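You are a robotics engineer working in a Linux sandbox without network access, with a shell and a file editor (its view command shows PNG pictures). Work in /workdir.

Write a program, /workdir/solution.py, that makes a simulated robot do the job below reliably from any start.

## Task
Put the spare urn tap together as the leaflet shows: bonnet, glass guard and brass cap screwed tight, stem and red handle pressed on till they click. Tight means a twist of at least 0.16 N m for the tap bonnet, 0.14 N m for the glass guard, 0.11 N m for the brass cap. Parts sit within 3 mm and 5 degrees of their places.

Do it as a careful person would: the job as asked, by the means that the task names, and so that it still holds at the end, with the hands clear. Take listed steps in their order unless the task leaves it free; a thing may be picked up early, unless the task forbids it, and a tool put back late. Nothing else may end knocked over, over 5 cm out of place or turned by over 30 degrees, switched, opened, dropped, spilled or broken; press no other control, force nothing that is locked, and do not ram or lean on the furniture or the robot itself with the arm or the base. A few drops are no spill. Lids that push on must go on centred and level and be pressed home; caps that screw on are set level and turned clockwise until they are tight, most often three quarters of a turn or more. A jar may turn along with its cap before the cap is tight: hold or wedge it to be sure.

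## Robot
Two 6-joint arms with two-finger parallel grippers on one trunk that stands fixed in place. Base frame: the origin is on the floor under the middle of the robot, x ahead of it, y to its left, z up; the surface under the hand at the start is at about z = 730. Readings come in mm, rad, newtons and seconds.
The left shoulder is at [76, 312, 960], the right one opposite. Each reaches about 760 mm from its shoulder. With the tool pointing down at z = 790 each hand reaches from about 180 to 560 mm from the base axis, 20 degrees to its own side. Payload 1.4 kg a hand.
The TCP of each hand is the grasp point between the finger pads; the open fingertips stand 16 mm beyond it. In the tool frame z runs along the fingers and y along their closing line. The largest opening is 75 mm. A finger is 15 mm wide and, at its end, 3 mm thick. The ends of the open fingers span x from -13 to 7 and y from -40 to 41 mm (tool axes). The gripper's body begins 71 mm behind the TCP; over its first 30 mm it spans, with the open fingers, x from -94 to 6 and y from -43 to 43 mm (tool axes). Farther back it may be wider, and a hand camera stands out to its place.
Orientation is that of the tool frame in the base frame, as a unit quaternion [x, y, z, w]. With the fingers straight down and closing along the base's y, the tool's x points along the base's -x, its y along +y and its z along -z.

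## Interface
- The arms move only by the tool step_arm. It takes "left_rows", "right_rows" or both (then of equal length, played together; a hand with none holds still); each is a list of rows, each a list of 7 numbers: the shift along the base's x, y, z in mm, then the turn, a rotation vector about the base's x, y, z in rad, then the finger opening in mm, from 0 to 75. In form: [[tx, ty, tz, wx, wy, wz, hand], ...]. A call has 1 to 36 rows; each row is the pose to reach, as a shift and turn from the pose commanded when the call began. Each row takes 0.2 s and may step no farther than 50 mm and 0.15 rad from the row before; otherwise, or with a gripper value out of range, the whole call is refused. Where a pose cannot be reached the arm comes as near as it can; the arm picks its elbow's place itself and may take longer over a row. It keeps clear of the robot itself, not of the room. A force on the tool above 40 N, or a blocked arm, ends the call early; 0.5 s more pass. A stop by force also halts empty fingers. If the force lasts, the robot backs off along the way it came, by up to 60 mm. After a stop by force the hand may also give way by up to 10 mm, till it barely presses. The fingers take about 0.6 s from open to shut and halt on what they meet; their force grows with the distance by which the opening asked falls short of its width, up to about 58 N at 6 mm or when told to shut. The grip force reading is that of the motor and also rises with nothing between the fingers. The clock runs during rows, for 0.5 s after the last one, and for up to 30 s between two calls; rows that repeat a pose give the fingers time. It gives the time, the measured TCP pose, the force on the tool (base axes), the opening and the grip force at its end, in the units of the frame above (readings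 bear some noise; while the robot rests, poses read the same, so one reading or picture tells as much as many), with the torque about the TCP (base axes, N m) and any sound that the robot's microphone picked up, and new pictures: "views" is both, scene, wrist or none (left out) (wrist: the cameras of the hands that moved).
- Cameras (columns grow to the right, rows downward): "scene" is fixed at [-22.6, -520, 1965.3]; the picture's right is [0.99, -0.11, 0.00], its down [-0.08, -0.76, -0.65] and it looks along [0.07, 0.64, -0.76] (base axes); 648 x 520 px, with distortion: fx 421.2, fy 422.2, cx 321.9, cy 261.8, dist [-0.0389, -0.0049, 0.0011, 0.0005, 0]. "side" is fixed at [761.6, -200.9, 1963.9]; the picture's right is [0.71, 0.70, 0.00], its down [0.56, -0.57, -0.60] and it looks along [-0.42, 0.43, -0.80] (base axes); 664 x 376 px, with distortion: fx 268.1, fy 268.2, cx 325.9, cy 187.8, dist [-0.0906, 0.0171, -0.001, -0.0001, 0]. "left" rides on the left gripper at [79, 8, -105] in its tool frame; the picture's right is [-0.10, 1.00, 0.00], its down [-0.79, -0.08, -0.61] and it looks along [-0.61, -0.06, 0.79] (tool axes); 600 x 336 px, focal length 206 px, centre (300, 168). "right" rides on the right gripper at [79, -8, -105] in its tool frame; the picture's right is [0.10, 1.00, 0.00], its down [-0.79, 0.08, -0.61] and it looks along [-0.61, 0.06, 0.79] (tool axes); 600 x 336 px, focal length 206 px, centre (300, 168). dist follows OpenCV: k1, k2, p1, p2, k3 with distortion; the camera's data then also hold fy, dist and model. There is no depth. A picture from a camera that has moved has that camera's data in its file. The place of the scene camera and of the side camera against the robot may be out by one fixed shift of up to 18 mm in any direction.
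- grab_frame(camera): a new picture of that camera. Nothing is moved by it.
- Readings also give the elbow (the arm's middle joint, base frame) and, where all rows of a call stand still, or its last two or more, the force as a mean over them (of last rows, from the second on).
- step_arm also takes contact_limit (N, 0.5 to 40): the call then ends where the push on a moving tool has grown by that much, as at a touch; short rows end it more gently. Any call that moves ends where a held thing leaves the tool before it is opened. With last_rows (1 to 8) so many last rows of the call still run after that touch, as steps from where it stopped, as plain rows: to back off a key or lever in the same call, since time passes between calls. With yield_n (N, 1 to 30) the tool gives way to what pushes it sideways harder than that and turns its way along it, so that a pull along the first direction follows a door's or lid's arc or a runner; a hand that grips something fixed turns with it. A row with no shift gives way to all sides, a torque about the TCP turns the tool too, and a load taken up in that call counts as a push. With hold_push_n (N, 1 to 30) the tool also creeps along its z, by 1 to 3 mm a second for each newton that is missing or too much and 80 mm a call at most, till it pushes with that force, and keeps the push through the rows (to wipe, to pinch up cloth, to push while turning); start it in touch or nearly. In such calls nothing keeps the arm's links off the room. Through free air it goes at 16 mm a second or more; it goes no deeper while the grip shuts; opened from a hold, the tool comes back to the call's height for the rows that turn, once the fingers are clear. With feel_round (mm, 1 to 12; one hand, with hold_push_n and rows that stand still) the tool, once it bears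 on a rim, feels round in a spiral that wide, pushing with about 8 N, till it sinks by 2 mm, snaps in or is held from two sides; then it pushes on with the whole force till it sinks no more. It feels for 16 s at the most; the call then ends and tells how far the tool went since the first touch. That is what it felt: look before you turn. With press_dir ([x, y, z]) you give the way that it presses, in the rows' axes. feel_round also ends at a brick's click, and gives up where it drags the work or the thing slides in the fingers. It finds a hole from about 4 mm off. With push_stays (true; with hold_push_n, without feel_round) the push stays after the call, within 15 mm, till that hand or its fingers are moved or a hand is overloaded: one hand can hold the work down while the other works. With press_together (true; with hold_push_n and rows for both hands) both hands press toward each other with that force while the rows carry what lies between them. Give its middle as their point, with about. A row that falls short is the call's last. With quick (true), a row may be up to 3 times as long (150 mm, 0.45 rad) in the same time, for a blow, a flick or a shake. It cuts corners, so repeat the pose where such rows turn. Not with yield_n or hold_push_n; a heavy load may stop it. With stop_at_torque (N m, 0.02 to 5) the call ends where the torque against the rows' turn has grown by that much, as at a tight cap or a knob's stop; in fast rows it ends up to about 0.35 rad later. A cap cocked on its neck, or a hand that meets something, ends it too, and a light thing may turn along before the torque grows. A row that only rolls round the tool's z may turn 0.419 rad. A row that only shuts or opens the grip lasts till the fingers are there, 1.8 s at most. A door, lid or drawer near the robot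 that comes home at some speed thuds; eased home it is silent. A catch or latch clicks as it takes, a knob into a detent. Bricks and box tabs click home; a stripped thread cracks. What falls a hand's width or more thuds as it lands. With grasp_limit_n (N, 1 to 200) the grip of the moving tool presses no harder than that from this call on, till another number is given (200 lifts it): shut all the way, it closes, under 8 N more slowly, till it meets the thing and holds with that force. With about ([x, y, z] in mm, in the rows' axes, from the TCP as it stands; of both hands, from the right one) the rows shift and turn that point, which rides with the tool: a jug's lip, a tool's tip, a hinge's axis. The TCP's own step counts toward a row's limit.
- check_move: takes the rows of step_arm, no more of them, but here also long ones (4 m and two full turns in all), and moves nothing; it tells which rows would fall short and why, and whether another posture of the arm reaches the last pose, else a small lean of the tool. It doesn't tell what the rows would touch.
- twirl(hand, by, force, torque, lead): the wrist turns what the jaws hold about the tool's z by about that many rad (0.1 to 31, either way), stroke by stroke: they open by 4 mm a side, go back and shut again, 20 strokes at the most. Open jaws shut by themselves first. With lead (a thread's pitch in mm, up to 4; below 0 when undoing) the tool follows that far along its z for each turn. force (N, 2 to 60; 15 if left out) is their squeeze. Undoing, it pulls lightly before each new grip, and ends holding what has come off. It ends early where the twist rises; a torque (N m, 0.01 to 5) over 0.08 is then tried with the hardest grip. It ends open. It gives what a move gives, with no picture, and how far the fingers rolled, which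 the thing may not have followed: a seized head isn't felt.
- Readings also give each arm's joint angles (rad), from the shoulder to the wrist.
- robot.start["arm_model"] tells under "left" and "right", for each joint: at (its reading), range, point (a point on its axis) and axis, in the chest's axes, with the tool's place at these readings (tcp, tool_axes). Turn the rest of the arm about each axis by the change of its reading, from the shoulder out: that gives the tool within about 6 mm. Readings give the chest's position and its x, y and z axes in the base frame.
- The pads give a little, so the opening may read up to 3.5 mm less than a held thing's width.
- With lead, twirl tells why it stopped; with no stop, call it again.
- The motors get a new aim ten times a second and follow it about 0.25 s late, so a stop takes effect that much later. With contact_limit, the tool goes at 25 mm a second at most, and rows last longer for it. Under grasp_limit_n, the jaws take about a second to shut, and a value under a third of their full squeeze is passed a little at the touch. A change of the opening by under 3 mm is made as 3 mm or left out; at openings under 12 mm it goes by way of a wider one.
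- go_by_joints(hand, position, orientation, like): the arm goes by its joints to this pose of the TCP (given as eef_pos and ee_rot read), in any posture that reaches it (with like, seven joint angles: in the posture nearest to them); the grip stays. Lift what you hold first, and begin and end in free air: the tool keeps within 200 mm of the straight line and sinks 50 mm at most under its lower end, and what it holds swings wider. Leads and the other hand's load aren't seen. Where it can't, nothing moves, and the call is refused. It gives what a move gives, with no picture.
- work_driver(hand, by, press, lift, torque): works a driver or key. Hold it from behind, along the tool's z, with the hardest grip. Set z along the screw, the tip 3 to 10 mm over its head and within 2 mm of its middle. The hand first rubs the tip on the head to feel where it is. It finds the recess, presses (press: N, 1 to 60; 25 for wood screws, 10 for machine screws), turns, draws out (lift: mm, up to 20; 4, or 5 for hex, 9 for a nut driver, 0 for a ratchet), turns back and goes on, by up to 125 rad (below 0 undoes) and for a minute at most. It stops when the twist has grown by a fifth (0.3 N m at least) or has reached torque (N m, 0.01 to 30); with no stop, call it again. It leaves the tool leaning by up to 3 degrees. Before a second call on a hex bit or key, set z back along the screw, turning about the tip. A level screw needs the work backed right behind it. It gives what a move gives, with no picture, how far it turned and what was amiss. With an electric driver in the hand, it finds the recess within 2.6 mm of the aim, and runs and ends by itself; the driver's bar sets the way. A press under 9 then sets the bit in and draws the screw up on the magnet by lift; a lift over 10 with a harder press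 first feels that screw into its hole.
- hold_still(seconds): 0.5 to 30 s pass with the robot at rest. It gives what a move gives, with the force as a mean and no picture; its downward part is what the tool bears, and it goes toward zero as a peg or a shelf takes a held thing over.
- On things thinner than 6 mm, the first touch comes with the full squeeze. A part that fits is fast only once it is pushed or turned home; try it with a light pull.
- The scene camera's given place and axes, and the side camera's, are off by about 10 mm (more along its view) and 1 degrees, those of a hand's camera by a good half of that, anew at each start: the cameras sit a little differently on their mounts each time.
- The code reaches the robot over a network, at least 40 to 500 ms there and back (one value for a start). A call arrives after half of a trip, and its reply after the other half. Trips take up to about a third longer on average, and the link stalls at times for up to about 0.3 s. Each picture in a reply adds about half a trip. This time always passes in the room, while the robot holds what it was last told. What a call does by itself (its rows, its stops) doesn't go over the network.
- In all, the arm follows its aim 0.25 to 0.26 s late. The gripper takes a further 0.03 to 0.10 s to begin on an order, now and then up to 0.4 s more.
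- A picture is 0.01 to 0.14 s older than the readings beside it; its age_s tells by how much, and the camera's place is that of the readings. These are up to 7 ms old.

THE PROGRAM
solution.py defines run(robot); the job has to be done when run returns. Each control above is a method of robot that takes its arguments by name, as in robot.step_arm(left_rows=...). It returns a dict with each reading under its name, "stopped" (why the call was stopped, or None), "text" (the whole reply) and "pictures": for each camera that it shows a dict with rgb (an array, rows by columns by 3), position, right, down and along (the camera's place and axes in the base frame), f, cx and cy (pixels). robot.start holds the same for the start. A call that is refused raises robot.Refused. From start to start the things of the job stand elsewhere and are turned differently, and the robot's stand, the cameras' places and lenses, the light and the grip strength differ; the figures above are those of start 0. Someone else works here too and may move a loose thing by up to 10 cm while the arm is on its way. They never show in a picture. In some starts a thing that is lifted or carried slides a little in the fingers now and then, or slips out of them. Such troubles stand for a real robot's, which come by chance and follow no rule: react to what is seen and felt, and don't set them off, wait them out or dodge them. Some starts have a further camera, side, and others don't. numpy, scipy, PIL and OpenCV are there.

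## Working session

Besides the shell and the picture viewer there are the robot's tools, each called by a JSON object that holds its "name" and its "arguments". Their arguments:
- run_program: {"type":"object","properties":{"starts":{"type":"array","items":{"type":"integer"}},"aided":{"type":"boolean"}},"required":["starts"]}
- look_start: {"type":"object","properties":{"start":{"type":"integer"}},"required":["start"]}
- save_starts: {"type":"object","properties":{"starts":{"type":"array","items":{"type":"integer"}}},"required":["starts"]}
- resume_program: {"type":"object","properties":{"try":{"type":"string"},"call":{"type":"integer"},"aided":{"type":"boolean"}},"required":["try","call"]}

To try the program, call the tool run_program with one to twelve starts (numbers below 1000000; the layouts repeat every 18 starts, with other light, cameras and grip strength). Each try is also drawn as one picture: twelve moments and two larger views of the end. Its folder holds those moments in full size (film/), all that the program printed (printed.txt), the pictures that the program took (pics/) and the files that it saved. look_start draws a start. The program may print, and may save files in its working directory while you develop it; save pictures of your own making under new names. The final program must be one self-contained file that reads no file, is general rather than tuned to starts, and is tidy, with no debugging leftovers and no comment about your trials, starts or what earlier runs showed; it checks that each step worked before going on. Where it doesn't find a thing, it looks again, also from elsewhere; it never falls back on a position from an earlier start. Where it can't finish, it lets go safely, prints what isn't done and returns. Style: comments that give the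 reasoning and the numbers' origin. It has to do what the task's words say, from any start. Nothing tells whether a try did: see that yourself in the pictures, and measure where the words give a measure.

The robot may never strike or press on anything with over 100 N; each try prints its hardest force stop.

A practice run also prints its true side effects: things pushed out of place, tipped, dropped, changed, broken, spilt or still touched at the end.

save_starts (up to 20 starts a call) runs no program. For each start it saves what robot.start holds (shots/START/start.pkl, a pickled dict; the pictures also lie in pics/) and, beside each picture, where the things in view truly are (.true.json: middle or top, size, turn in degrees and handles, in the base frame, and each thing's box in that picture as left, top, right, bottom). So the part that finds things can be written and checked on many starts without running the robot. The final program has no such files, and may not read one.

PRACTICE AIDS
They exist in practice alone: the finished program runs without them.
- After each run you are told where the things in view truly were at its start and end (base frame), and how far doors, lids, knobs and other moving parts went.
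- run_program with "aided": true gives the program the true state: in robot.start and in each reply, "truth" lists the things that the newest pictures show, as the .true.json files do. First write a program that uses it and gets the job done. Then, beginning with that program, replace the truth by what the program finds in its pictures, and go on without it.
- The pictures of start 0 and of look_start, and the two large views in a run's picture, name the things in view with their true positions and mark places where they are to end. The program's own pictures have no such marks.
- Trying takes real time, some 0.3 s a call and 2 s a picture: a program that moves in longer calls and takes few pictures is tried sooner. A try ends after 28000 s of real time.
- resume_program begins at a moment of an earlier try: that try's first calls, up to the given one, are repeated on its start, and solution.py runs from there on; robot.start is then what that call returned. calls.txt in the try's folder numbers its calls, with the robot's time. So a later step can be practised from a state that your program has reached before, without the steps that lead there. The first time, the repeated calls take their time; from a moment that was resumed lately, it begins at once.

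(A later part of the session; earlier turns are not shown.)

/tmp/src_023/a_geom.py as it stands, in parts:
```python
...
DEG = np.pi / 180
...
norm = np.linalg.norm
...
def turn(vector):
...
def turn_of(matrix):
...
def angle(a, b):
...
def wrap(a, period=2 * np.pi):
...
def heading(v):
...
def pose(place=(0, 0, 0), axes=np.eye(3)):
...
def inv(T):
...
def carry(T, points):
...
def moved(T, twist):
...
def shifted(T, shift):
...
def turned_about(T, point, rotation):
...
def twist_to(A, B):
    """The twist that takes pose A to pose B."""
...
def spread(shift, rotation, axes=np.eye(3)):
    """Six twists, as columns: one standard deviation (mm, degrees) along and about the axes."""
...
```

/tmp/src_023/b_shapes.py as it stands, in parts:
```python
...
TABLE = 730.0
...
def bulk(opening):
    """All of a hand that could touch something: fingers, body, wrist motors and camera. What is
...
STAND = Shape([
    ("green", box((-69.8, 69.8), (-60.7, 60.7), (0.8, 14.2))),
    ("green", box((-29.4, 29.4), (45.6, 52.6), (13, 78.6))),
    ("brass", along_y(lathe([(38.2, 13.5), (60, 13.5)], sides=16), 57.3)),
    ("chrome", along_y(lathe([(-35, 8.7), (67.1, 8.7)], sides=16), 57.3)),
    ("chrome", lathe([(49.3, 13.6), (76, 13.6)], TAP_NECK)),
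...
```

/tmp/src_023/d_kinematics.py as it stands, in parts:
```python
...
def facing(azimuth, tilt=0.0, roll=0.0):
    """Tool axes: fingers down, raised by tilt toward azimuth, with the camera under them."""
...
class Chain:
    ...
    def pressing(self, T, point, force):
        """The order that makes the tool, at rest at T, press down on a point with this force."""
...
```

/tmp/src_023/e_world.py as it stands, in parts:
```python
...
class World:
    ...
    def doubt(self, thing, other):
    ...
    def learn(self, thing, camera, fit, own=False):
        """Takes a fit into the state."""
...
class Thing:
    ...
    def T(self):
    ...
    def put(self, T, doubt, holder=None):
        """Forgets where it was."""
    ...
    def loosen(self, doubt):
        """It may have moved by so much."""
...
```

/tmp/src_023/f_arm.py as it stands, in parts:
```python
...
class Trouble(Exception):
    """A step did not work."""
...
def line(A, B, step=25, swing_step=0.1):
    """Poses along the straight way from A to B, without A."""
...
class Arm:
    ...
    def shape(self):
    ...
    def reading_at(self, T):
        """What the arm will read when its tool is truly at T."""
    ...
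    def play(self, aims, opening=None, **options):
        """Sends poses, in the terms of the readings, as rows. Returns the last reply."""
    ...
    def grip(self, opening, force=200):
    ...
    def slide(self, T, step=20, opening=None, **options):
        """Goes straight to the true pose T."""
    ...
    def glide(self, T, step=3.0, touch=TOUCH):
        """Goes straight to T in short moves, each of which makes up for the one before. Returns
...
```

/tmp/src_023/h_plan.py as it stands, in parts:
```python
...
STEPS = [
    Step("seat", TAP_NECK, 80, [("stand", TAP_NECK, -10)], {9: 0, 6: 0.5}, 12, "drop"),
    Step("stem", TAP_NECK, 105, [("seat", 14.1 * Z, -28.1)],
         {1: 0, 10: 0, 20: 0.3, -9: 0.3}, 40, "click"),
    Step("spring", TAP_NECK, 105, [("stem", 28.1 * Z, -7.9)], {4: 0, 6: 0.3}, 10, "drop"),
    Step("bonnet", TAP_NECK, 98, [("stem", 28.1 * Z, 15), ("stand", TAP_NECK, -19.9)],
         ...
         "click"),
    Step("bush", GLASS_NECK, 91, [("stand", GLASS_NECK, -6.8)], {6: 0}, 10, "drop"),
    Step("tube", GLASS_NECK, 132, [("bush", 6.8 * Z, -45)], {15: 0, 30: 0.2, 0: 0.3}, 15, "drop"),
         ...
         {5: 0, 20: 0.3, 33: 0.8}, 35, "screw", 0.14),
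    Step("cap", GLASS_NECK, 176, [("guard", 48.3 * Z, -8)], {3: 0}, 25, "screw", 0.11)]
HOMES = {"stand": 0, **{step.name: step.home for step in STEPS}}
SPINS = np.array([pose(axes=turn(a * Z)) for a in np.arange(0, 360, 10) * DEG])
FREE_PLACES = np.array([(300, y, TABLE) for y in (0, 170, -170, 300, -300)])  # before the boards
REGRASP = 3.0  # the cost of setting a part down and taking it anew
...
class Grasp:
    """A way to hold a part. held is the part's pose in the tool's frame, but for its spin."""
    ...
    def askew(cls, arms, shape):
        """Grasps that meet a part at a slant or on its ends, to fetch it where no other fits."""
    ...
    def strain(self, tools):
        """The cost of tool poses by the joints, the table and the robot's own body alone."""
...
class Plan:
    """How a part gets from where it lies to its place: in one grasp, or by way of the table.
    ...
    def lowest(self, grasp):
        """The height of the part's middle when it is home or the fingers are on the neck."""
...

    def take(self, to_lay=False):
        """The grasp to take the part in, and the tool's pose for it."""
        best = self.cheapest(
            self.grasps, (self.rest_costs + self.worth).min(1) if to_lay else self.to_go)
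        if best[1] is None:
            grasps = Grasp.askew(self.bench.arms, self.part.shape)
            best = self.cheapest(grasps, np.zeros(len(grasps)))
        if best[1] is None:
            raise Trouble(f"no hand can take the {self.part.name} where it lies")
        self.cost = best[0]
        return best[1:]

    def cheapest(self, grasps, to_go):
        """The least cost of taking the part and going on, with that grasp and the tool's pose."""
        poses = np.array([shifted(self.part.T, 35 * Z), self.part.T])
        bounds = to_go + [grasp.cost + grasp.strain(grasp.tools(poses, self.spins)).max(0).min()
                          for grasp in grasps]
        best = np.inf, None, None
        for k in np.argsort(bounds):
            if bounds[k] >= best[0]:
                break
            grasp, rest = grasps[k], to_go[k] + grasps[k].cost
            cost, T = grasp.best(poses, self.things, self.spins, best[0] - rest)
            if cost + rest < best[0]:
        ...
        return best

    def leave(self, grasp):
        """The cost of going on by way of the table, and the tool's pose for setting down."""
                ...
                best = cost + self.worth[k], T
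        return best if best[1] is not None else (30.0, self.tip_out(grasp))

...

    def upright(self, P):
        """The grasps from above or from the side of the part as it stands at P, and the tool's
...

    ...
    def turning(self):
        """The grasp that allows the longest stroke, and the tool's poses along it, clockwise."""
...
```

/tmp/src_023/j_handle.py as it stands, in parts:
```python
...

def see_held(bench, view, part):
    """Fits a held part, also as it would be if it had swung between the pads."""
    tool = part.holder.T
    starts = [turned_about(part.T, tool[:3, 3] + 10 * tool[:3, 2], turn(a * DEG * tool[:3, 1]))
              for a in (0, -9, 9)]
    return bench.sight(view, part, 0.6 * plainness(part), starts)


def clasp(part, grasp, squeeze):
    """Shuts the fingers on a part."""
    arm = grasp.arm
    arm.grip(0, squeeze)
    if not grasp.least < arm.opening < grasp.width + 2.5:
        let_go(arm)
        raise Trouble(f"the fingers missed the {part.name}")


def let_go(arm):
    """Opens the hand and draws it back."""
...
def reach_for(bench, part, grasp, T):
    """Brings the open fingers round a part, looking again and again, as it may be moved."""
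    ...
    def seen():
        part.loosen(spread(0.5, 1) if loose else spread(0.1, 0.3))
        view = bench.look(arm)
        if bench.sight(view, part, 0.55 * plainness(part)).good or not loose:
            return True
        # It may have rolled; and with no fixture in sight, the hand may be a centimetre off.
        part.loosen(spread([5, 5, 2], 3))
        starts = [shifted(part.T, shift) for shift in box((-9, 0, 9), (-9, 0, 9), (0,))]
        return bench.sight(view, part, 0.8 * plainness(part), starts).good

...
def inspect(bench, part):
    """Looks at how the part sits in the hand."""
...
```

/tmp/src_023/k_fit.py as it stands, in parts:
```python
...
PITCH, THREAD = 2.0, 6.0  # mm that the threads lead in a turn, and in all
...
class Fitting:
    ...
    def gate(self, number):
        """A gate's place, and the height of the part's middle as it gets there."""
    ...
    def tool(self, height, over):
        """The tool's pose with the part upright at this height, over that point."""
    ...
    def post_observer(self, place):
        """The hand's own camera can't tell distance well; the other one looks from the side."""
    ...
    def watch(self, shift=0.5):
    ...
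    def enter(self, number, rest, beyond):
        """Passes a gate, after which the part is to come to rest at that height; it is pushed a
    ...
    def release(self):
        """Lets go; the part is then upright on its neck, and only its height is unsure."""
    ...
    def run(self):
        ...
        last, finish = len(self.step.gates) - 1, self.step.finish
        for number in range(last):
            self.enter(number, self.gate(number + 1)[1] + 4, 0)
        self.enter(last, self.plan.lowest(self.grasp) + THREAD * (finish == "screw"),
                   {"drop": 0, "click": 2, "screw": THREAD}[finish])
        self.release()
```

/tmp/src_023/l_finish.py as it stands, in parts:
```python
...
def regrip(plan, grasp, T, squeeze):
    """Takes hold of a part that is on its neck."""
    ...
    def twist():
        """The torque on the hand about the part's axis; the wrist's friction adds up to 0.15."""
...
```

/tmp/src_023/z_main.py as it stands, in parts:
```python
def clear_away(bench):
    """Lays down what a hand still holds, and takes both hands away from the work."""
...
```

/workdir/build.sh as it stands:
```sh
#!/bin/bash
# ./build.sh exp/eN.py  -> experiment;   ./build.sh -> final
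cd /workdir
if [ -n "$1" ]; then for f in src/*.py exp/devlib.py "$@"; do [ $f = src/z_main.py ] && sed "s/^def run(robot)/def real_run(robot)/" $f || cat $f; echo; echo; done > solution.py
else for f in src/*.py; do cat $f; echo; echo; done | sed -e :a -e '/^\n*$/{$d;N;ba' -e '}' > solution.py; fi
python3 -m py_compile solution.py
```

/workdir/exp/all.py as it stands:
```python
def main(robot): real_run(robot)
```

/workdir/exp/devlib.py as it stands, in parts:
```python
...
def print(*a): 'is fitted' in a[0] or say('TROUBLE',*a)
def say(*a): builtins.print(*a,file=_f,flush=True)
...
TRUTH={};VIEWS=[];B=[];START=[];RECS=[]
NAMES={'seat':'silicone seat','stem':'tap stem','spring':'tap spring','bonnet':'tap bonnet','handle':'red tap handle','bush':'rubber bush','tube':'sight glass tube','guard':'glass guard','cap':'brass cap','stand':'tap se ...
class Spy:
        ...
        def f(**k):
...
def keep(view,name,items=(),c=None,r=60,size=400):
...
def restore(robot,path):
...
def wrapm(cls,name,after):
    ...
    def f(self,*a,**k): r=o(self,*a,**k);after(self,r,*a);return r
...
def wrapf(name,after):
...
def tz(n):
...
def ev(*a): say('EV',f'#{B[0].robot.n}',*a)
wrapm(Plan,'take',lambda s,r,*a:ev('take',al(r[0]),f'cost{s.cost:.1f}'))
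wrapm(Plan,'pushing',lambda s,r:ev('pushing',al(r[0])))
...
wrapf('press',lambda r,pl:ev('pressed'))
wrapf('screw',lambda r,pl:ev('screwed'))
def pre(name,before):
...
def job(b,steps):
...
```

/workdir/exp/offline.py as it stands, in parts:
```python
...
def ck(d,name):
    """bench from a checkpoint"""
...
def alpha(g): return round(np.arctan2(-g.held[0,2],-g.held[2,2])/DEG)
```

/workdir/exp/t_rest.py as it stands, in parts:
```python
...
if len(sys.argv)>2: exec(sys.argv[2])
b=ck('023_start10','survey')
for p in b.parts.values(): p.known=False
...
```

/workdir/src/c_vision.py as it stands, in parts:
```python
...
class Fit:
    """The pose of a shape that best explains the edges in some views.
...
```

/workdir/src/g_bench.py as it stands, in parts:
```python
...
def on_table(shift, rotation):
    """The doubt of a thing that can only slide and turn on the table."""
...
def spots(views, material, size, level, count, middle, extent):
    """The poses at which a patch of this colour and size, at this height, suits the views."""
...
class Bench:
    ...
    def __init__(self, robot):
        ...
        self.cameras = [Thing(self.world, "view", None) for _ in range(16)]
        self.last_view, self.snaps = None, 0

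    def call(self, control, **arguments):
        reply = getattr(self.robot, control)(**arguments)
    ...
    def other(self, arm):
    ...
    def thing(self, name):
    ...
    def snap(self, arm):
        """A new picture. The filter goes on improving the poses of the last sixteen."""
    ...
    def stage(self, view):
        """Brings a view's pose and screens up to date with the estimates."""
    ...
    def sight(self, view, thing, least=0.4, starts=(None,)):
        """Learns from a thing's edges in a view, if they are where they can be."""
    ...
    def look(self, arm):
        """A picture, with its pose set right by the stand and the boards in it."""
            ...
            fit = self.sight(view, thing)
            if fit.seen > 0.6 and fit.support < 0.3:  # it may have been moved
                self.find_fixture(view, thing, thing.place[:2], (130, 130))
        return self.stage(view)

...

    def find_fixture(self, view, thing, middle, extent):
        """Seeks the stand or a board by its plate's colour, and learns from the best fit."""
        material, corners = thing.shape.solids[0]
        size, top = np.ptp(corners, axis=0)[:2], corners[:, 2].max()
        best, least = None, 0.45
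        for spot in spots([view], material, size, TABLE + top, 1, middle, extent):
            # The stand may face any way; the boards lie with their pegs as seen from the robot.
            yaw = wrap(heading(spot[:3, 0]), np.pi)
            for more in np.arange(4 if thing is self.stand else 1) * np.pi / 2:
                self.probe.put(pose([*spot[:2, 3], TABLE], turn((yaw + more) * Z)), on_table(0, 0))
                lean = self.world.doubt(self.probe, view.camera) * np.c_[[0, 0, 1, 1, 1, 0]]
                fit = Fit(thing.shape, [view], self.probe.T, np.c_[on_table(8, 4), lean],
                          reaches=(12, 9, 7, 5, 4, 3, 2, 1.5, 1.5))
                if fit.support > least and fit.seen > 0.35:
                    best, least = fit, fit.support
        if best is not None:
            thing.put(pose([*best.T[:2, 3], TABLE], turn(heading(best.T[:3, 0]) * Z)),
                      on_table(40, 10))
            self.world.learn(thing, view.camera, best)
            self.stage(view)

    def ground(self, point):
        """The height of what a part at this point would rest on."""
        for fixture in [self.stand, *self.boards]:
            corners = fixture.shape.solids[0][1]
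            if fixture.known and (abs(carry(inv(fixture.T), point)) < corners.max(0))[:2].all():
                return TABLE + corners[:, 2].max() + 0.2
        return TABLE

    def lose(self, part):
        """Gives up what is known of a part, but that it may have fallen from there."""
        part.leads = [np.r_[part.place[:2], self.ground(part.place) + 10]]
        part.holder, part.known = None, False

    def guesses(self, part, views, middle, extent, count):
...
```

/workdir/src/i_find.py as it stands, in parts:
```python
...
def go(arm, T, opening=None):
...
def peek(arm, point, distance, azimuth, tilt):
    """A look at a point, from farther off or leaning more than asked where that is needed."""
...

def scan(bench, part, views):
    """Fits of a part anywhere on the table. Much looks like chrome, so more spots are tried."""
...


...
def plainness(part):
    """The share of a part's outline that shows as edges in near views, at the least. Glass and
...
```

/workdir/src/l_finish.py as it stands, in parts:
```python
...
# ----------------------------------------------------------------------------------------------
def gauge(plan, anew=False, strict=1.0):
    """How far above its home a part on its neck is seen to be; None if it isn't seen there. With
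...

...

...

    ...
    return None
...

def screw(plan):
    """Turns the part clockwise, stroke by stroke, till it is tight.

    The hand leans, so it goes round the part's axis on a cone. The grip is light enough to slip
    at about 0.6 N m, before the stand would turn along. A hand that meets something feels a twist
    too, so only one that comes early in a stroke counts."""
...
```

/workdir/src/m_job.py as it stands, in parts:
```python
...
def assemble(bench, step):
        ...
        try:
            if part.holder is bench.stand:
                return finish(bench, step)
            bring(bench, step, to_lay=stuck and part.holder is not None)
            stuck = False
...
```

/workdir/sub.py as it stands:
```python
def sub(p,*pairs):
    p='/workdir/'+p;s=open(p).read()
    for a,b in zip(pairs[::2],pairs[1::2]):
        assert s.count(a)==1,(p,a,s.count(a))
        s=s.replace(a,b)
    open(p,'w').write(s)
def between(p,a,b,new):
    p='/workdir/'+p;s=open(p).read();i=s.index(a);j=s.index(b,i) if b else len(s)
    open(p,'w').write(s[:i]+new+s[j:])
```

```bash
cd /workdir; export OMP_NUM_THREADS=1; python3 - <<'E'
from sub import *
sub('src/h_plan.py','{9: 0, 6: 0.5}','{9: 0, 6: 0.5, -2: 2}','{6: 0}, 10','{6: 0, -2: 2}, 10','{3: 0}, 25','{3: 0, -2: 2}, 25')
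E
python3 exp/t_rest.py seat,bush,cap | cut -c1-100; cat exp/t_far.py | head -30
```

```text
seat 846 final 2.7 [-172, -150, -128, -105, -82, -60, -38, -15, 7, 30, 52, 75, 97, 120, 142, 165]
   (330, 60) up:3 down:inf 0:4 60:4 120:4 180:7 240:4 300:4
   (480, -420) up:3 down:inf 0:6 60:4 120:5 180:5 240:4 300:5
   (620, -420) up:3 down:inf 0:7 60:9 120:5 180:5 240:5 300:7
   (660, -150) up:3 down:14 0:7 60:9 120:6 180:5 240:5 300:10
bush 564 final 2.0 [-172, -150, -128, -105, -82, -60, -38, -15, 7, 30, 52, 75, 97, 120, 142, 165]
   (330, 60) up:3 down:inf 0:4 60:4 120:5 180:7 240:4 300:4
   (480, -420) up:3 down:inf 0:6 60:4 120:5 180:5 240:4 300:5
   (620, -420) up:3 down:inf 0:8 60:9 120:5 180:5 240:5 300:8
   (660, -150) up:3 down:inf 0:8 60:9 120:6 180:5 240:5 300:10
cap 564 final 0.9 [-172, -150, -128, -105, -82, -60, -38, -15, 7, 30, 52, 75, 97, 120, 142, 165]
   (330, 60) up:1 down:inf 0:2 60:2 120:2 180:5 240:2 300:2
   (480, -420) up:2 down:inf 0:3 60:2 120:4 180:4 240:2 300:3
   (620, -420) up:1 down:inf 0:5 60:4 120:4 180:4 240:2 300:5
   (660, -150) up:2 down:inf 0:5 60:6 120:3 180:5 240:4 300:5
exec(open('/workdir/exp/offline.py').read())
np.set_printoptions(suppress=True,precision=1,linewidth=200)
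b=ck('022_start2','survey')
print([(t.name,t.place.round(0),round(heading(t.T[:3,0])/DEG)) for t in (b.stand,*b.boards)])
for nm in sys.argv[1:]:
  st=next(s for s in STEPS if s.name==nm);p=b.parts[nm];pl=Plan(b,st);T0=p.T
  for xy in ((690,128),(717,128),(717,250),(730,-250)):
    out=[]
    for yaw in range(0,360,30):
        R=turn(yaw*DEG*Z)@turn(np.pi/2*Y)@turn(np.pi/2*Z);p.put(pose([*xy,730-(p.shape.corners@R[2]).min()],R),spread(1,1))
        try: g,T=pl.take();out.append(f'{pl.cost:.0f}')
        except Trouble: out.append('-')
    print(nm,xy,' '.join(out),flush=True)
  p.put(T0,spread(1,1))
```

```bash
cd /workdir; export OMP_NUM_THREADS=1; python3 - <<'E'
from sub import *
between('src/h_plan.py','    def take(self, to_lay=False):','    def cheapest(','''    def take(self, to_lay=False):
        """The grasp to take the part in, and the tool's pose for it."""
        best = self.cheapest(
            self.grasps, (self.rest_costs + self.worth).min(1) if to_lay else self.to_go)
        if best[1] is None:
            grasps = self.grasps + Grasp.askew(self.bench.arms, self.part.shape)
            best = self.cheapest(grasps, np.array([self.tip_out(grasp)[0] for grasp in grasps]))
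        if best[1] is None:
            raise Trouble(f"no hand can take the {self.part.name} where it lies")
        return best[1:]

''')
between('src/h_plan.py','        return best if best[1] is not None else (30.0','    def upright(','''        return best if best[1] is not None else (30.0, self.tip_out(grasp)[1])

    def tip_out(self, grasp):
        """The cost, and the tool's pose, of letting the part topple onto the table if it can't be
        laid flat in this grasp. It should fall little, and not end upside down."""
        tools = np.array([pose(place, turn(grasp.arm.azimuth(place) * Z)) for place in self.places])
        tools = (tools[:, None] @ LEANS).reshape(-1, 4, 4)
        corners = np.vstack([bulk(round(grasp.opening)).hull,
                             carry(grasp.held, self.part.shape.hull)])
        tools[:, 2, 3] += 1 - (tools[:, 2, :3] @ corners.T).min(1)
        parts = tools @ grasp.held
        costs = grasp.strain(tools) + (parts[:, 2, 3] - TABLE) / 3 + 40 * np.maximum(
            0, -parts[:, 2, 2] - 0.15)
        return costs.min(), tools[costs.argmin()]

''')
sub('src/h_plan.py','''FREE_PLACES =''','''LEANS = np.array([pose(axes=facing(azimuth * DEG, tilt * DEG))
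                  for azimuth in range(-90, 91, 45) for tilt in range(-45, 55, 5)])
FREE_PLACES =''')
sub('exp/devlib.py',"f'cost{s.cost:.1f}'","f'cost{s.cost:.1f}'","wrapm(Plan,'take',","wrapm(Plan,'cheapest',lambda s,r,*a:setattr(s,'cost',r[0]))\nwrapm(Plan,'take',")
E
cat > exp/t_rest2.py <<'E'
exec(open('/workdir/exp/offline.py').read())
import time
b=ck('023_start10','survey')
for p in b.parts.values(): p.known=False
for st in STEPS:
    if st.name not in sys.argv[1].split(','): continue
    p=b.parts[st.name];p.put(pose([400,0,750]),spread(1,1));t=time.time();pl=Plan(b,st);c=p.shape.corners;print(st.name,round(time.time()-t,1))
    for xy in((330,60),(480,-420),(620,-420),(600,-240)):
        R=turn(np.pi*X);P=np.array([*xy,0.]);P[2]=b.ground(P)-(c@R[2]).min();p.put(pose(P,R),spread(1,1));t=time.time()
        try: g,T=pl.take()
        except Trouble as e: print(xy,e);continue
        g2=Grasp(g.arm,inv(T)@p.T,g.width+1);cost,L=pl.leave(g2);Q=L@g2.held
        print('  ',xy,g.arm.side,alpha(g),g.held[:3,3].round(),g.held[:3,2].round(2),'w%.0f'%g.width,'tilt%.0f'%(angle(T[:3,2],-Z)/DEG),'leave',round(cost),'axis z %.2f'%Q[2,2],'drop%.1f'%(carry(Q,c)[:,2].min()-730),'t%.0f'%(time.time()-t))
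    p.known=False
E
python3 exp/t_rest2.py seat,bush,cap,handle
```

```text
seat 6.6
   (330, 60) right -129 [-2.  0. 13.] [0.78 0.   0.63] w21 tilt51 leave 7 axis z 0.00 drop0.0 t2
   (480, -420) right -129 [-2.  0. 13.] [0.78 0.   0.63] w21 tilt51 leave 7 axis z -0.00 drop0.0 t2
   (620, -420) right -129 [-2.  0. 13.] [0.78 0.   0.63] w21 tilt51 leave 7 axis z -0.00 drop0.0 t2
   (600, -240) right -128 [0. 0. 9.] [0.79 0.   0.61] w21 tilt52 leave 7 axis z -0.00 drop0.0 t0
handle 1.3
   (330, 60) left -128 [-5.  0.  8.] [0.79 0.   0.61] w17 tilt53 leave 6 axis z -0.00 drop0.0 t0
   (480, -420) right 135 [ 2.  0. 10.] [-0.71  0.    0.71] w17 tilt45 leave 5 axis z 0.00 drop0.0 t0
   (620, -420) right -125 [-2.  0. 13.] [0.82 0.   0.57] w16 tilt55 leave 30 axis z -0.00 drop1.0 t4
   (600, -240) right -125 [-2.  0. 13.] [0.82 0.   0.57] w16 tilt55 leave 30 axis z -0.00 drop1.0 t4
bush 3.9
   (330, 60) left 143 [-2.  0. 13.] [-0.6  0.   0.8] w20 tilt37 leave 30 axis z -0.14 drop1.0 t2
   (480, -420) right -137 [-2.  0. 13.] [0.68 0.   0.73] w20 tilt43 leave 30 axis z -0.12 drop1.0 t2
   (620, -420) right -137 [-2.  0. 13.] [0.68 0.   0.73] w20 tilt43 leave 30 axis z -0.12 drop1.0 t2
   (600, -240) right -133 [-2.  0. 13.] [0.73 0.   0.68] w20 tilt47 leave 30 axis z -0.05 drop1.0 t2
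cap 1.5
   (330, 60) left 143 [-2.  0. 13.] [-0.6  0.   0.8] w31 tilt37 leave 30 axis z -0.05 drop1.0 t2
   (480, -420) right 143 [-2.  0. 13.] [-0.6  0.   0.8] w31 tilt37 leave 30 axis z -0.05 drop1.0 t2
   (620, -420) right -133 [-2.  0. 13.] [0.73 0.   0.68] w31 tilt47 leave 30 axis z -0.05 drop1.0 t2
   (600, -240) right -128 [ 0.  0. 15.] [0.79 0.   0.61] w31 tilt52 leave 5 axis z -0.00 drop0.1 t0
```

```bash
cd /workdir; export OMP_NUM_THREADS=1; python3 - <<'E'
from sub import *
# --- stand tracking
sub('src/g_bench.py','''            if fit.seen > 0.6 and fit.support < 0.3:  # it may have been moved
                self.find_fixture(view, thing, thing.place[:2], (130, 130))
''','''            # In its right place, a fixture has a support of 0.4 or more.
            missed = fit.seen > 0.25 and fit.support < 0.25 and not self.find_fixture(
                view, thing, thing.place[:2], (130, 130))
            if thing is self.stand and (missed or fit.seen > 0.25):
                self.misses = missed * (self.misses + 1)
''','''        self.last_view, self.snaps = None, 0
''','''        self.last_view, self.snaps = None, 0
        self.misses = 0  # pictures in a row that should show the stand but don't
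''','''        part.holder, part.known = None, False
''','''        part.local, part.holder, part.known = part.T, None, False
''')
between('src/g_bench.py','    def find_fixture(','    def ground(','''    def find_fixture(self, view, thing, middle, extent):
        """Seeks the stand or a board near its last place and by its plate's colour, and learns
        from the best fit. Returns whether it was found."""
        material, corners = thing.shape.solids[0]
        size, top = np.ptp(corners, axis=0)[:2], corners[:, 2].max()
        # The stand may face any way; the boards lie with their pegs as seen from the robot.
        guesses = [thing.T] * thing.known + [
            pose([*spot[:2, 3], TABLE], turn((wrap(heading(spot[:3, 0]), np.pi) + more) * Z))
            for spot in spots([view], material, size, TABLE + top, 1, middle, extent)
            for more in np.arange(4 if thing is self.stand else 1) * np.pi / 2]
        best, least = None, 0.45
        for guess in guesses:
            self.probe.put(guess, on_table(0, 0))
            lean = self.world.doubt(self.probe, view.camera) * np.c_[[0, 0, 1, 1, 1, 0]]
            fit = Fit(thing.shape, [view], guess, np.c_[on_table(8, 4), lean],
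                      reaches=(17, 12, 9, 7, 5, 4, 3, 2, 1.5, 1.5))
            if fit.support > least and fit.seen > 0.3:
                best, least = fit, fit.support
        if best is not None:
            thing.put(pose([*best.T[:2, 3], TABLE], turn(heading(best.T[:3, 0]) * Z)),
                      on_table(40, 10))
            self.world.learn(thing, view.camera, best)
            self.stage(view)
        return best is not None

    def mind_stand(self):
        if self.misses > 1:
            raise Trouble("the stand is not where it was")

''')
sub('src/i_find.py','''def scan(bench, part, views):''','''def find_stand(bench):
    """Seeks the stand from high up, after it has moved."""
    for arm in sorted(bench.arms, key=lambda arm: len(arm.load)):
        for distance, azimuth, tilt in ((400, 15, 15), (300, 35, 15)):
            view = peek(arm, bench.stand.place, distance, -arm.sign * azimuth, tilt)
            if not bench.misses or bench.find_fixture(view, bench.stand, *bench.AREA):
                bench.misses = 0
                return
    raise Trouble("the stand is not in sight")


def scan(bench, part, views):''')
sub('src/j_handle.py','''        view = bench.look(arm)
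        if bench.sight(view, part, 0.55 * plainness(part)).good or not loose:
            return True
''','''        view = bench.look(arm)
        if not loose:
            bench.mind_stand()
        if bench.sight(view, part, 0.55 * plainness(part)).good or not loose:
            return True
''')
sub('src/k_fit.py','''            see_held(bench, view, part)

    def approach(self):
        place, _ = self.gate(0)
        top = place[2] - self.bench.stand.place[2] - self.part.shape.corners[:, 2].min()
        go(self.arm, self.tool(top + 20, place))
        inspect(self.bench, self.part)
        self.arm.slide(self.tool(top + 10, place))
        self.post_observer(place)
        self.watch(2)
''','''            see_held(bench, view, part)
        bench.mind_stand()

    def above(self, gap):
        """The tool's pose with the part's lower end this high over the first gate."""
        place, _ = self.gate(0)
        top = place[2] - self.bench.stand.place[2] - self.part.shape.corners[:, 2].min()
        return self.tool(top + gap, place)

    def approach(self):
        go(self.arm, self.above(20))
        inspect(self.bench, self.part)
        self.arm.slide(self.above(10))
        self.post_observer(self.gate(0)[0])
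        self.watch(2)
''')
between('src/k_fit.py','        for number in range(last):',None,'''        try:
            for number in range(last):
                self.enter(number, self.gate(number + 1)[1] + 4, 0)
            self.enter(last, self.plan.lowest(self.grasp) + THREAD * (finish == "screw"),
                       {"drop": 0, "click": 2, "screw": THREAD}[finish])
        except Trouble:
            if self.part.holder is None:  # it has slipped out, maybe into its place
                self.release()
            else:  # it is drawn straight up and off
                rise = max(0, self.above(20)[2, 3] - self.arm.place[2])
                self.arm.glide(shifted(self.arm.T, rise * Z), step=5, touch=np.inf)
            raise
        self.release()
''')
sub('src/m_job.py','''        try:
            if part.holder is bench.stand:
''','''        try:
            if bench.misses > 1:
                find_stand(bench)
            if part.holder is bench.stand:
''')
between('src/l_finish.py','def screw(plan):',None,'''def stroke(plan, grasp, span):
    """Turns the part in the hand clockwise by up to span degrees. Returns how far it went, and
    whether the part then resisted with its tight twist. Unless that was early in the stroke, the
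    hand opens and goes back.

    The hand leans, so it goes round the part's axis on a cone. The grip is light enough to slip
    at about 0.6 N m, before the stand would turn along."""
    arm, first, axis = grasp.arm, grasp.arm.T, plan.part.place
    lead = twist_to(arm.reading_at(first), arm.aim)

    def order(angle, push):
        T = turned_about(first, axis, turn(-angle * DEG * Z))
        aim = moved(arm.reading_at(T), lead)
        return arm.chain.pressing(aim, aim[:3, 3] + axis - T[:3, 3], push)

    def angle_now():
        return -turn_of(arm.T[:3, :3] @ first[:3, :3].T)[2] / DEG

    def twist_at(angle):
        """The torque on the hand about the part's axis; the wrist's friction adds up to 0.15."""
        arm.play(line(arm.aim, order(angle, PUSH), 10, 0.05))
        return arm.torque[2] + np.cross(arm.place - axis, arm.force)[2] / 1000

    arm.play([order(0, PUSH)])
    reply = arm.play([order(angle, PUSH) for angle in range(5, span + 1, 5)], stop_at_torque=0.25)
    at = angle_now()
    firm = reply["stopped"] and np.median(
        [twist_at(at + more) for more in (3, 6, 9)]) > plan.step.tight + 0.17
    end = angle_now()
    arm.play(line(arm.aim, order(end, 0), 10, 0.05))
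    if not (firm and at < EARLY):
        arm.grip(grasp.opening)
        arm.play([order(angle, 0) for angle in np.linspace(end, 0, int(abs(end) / 6) + 2)[1:]])
    return at, firm


def screw(plan):
    """Turns the part clockwise, stroke by stroke, till it is tight. A hand that meets something
    feels a twist too, so only one that comes early in a stroke counts."""
    bench, part, step = plan.bench, plan.part, plan.step
    grasp, tools = plan.turning()
    regrip(plan, grasp, tools[0], step.squeeze)
    arm, axes, span = grasp.arm, tools[0][:3, :3], 10 * (len(tools) - 1)
    stand, turned = bench.stand.T, 0
    for _ in range(60):
        at, firm = stroke(plan, grasp, span)
        if firm and at < EARLY:
            return let_go(arm)
        if firm:
            span = max(EARLY + 5, int(at) - 20)
        # The part has sunk, and the stand may have crept: the hand is centred anew.
        sunk = np.clip(part.local[2, 3] - step.home, 0, PITCH * max(0, at) / 360)
        part.local = shifted(part.local, -sunk * Z)
        part.loosen(spread([0, 0, 0.3], 0))
        bench.stand.loosen(on_table(1, 1))
        bench.sight(bench.look(arm), part, 0.7 * plainness(part))
        drift, turned = twist_to(stand, bench.stand.T), turned + at
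        if (bench.misses > 1 or norm(drift[:3]) > 12 or abs(drift[5]) > 8 * DEG
                or turned > 360 * (THREAD / PITCH + 2)):
            break
        arm.glide(pose(part.place - axes @ grasp.held[:3, 3], axes), step=5, touch=np.inf)
        clasp(part, grasp, step.squeeze)
    let_go(arm)
    raise Trouble(f"the {part.name} is not tight yet")
''')
sub('src/l_finish.py','''def gauge(plan''','''PUSH = 2.0  # N downward while screwing
EARLY = 35  # degrees into a stroke


def gauge(plan''')
sub('src/m_job.py','''            screw(plan)
            high = gauge(plan) or 0
        if high > 3''','''            screw(plan)
            high = gauge(plan)
            if high is None:
                raise Trouble(f"the {step.name} is not seen on its neck")
        if high > 3''')
sub('exp/devlib.py',"wrapf('screw',","wrapf('stroke',lambda r,pl,g,sp:say('   stroke',round(r[0]),bool(r[1]),'z est%.1f'%pl.part.local[2,3],tz(pl.step.name),'stand',TRUTH.get(NAMES['stand'],{}).get('centre'),TRUTH.get(NAMES['stand'],{}).get('yaw'),pl.bench.stand.place.round(1),'%.1f'%(heading(pl.bench.stand.T[:3,0])/DEG)))\nwrapf('screw',")
E
cat > exp/e13.py <<'E'
def main(robot):
    b=restore(robot,'/workdir/runs/023_start9/ck_guard_on.pkl');job(b,STEPS[7:]);clear_away(b)
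E
./build.sh exp/e13.py
```

```text
(no output)
```

{"name": "resume_program", "arguments": {"try": "023_start9", "call": 910, "aided": true}}

```text
start 9: the program ran to its end; ended at 1717 s after 346 calls; force stops 0; side effects: none; picture: runs/024_start9/film.png
truly, at the start (base frame, mm): tap service stand middle [609.0, 86.0, 776.0], turned 167.0 degrees; silicone seat middle [482.0, 300.0, 752.0], turned -112.0 degrees; tap spring middle [564.0, 359.0, 746.0], turned 28.0 degrees; rubber bush middle [546.0, -107.0, 745.0], turned 22.0 degrees; sight glass tube middle [523.0, -190.0, 783.0], turned -90.0 degrees; tap stem middle [626.0, 389.0, 745.0], turned 149.0 degrees; tap bonnet middle [565.0, 313.0, 758.0], turned -57.0 degrees; red tap handle middle [520.0, 263.0, 745.0], turned -45.0 degrees; glass guard middle [481.0, -134.0, 750.0], turned 76.0 degrees; brass cap middle [549.0, -60.0, 743.0], turned 112.0 degrees; first tap parts board middle [571.0, 319.0, 740.0], turned -80.0 degrees
truly, at the end (base frame, mm): tap service stand middle [614.0, 67.0, 776.0], turned 152.0 degrees; sight glass tube middle [606.0, 54.0, 862.0], turned -81.0 degrees; tap bonnet middle [631.0, 101.0, 828.0], turned -83.0 degrees; red tap handle middle [632.0, 100.0, 877.0], turned 152.0 degrees; glass guard middle [606.0, 53.0, 860.0], turned 127.0 degrees; brass cap middle [606.0, 53.0, 906.0], turned 93.0 degrees; first tap parts board middle [573.0, 321.0, 740.0], turned -80.0 degrees; second tap parts board middle [568.0, -150.0, 744.0], turned -90.0 degrees
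```

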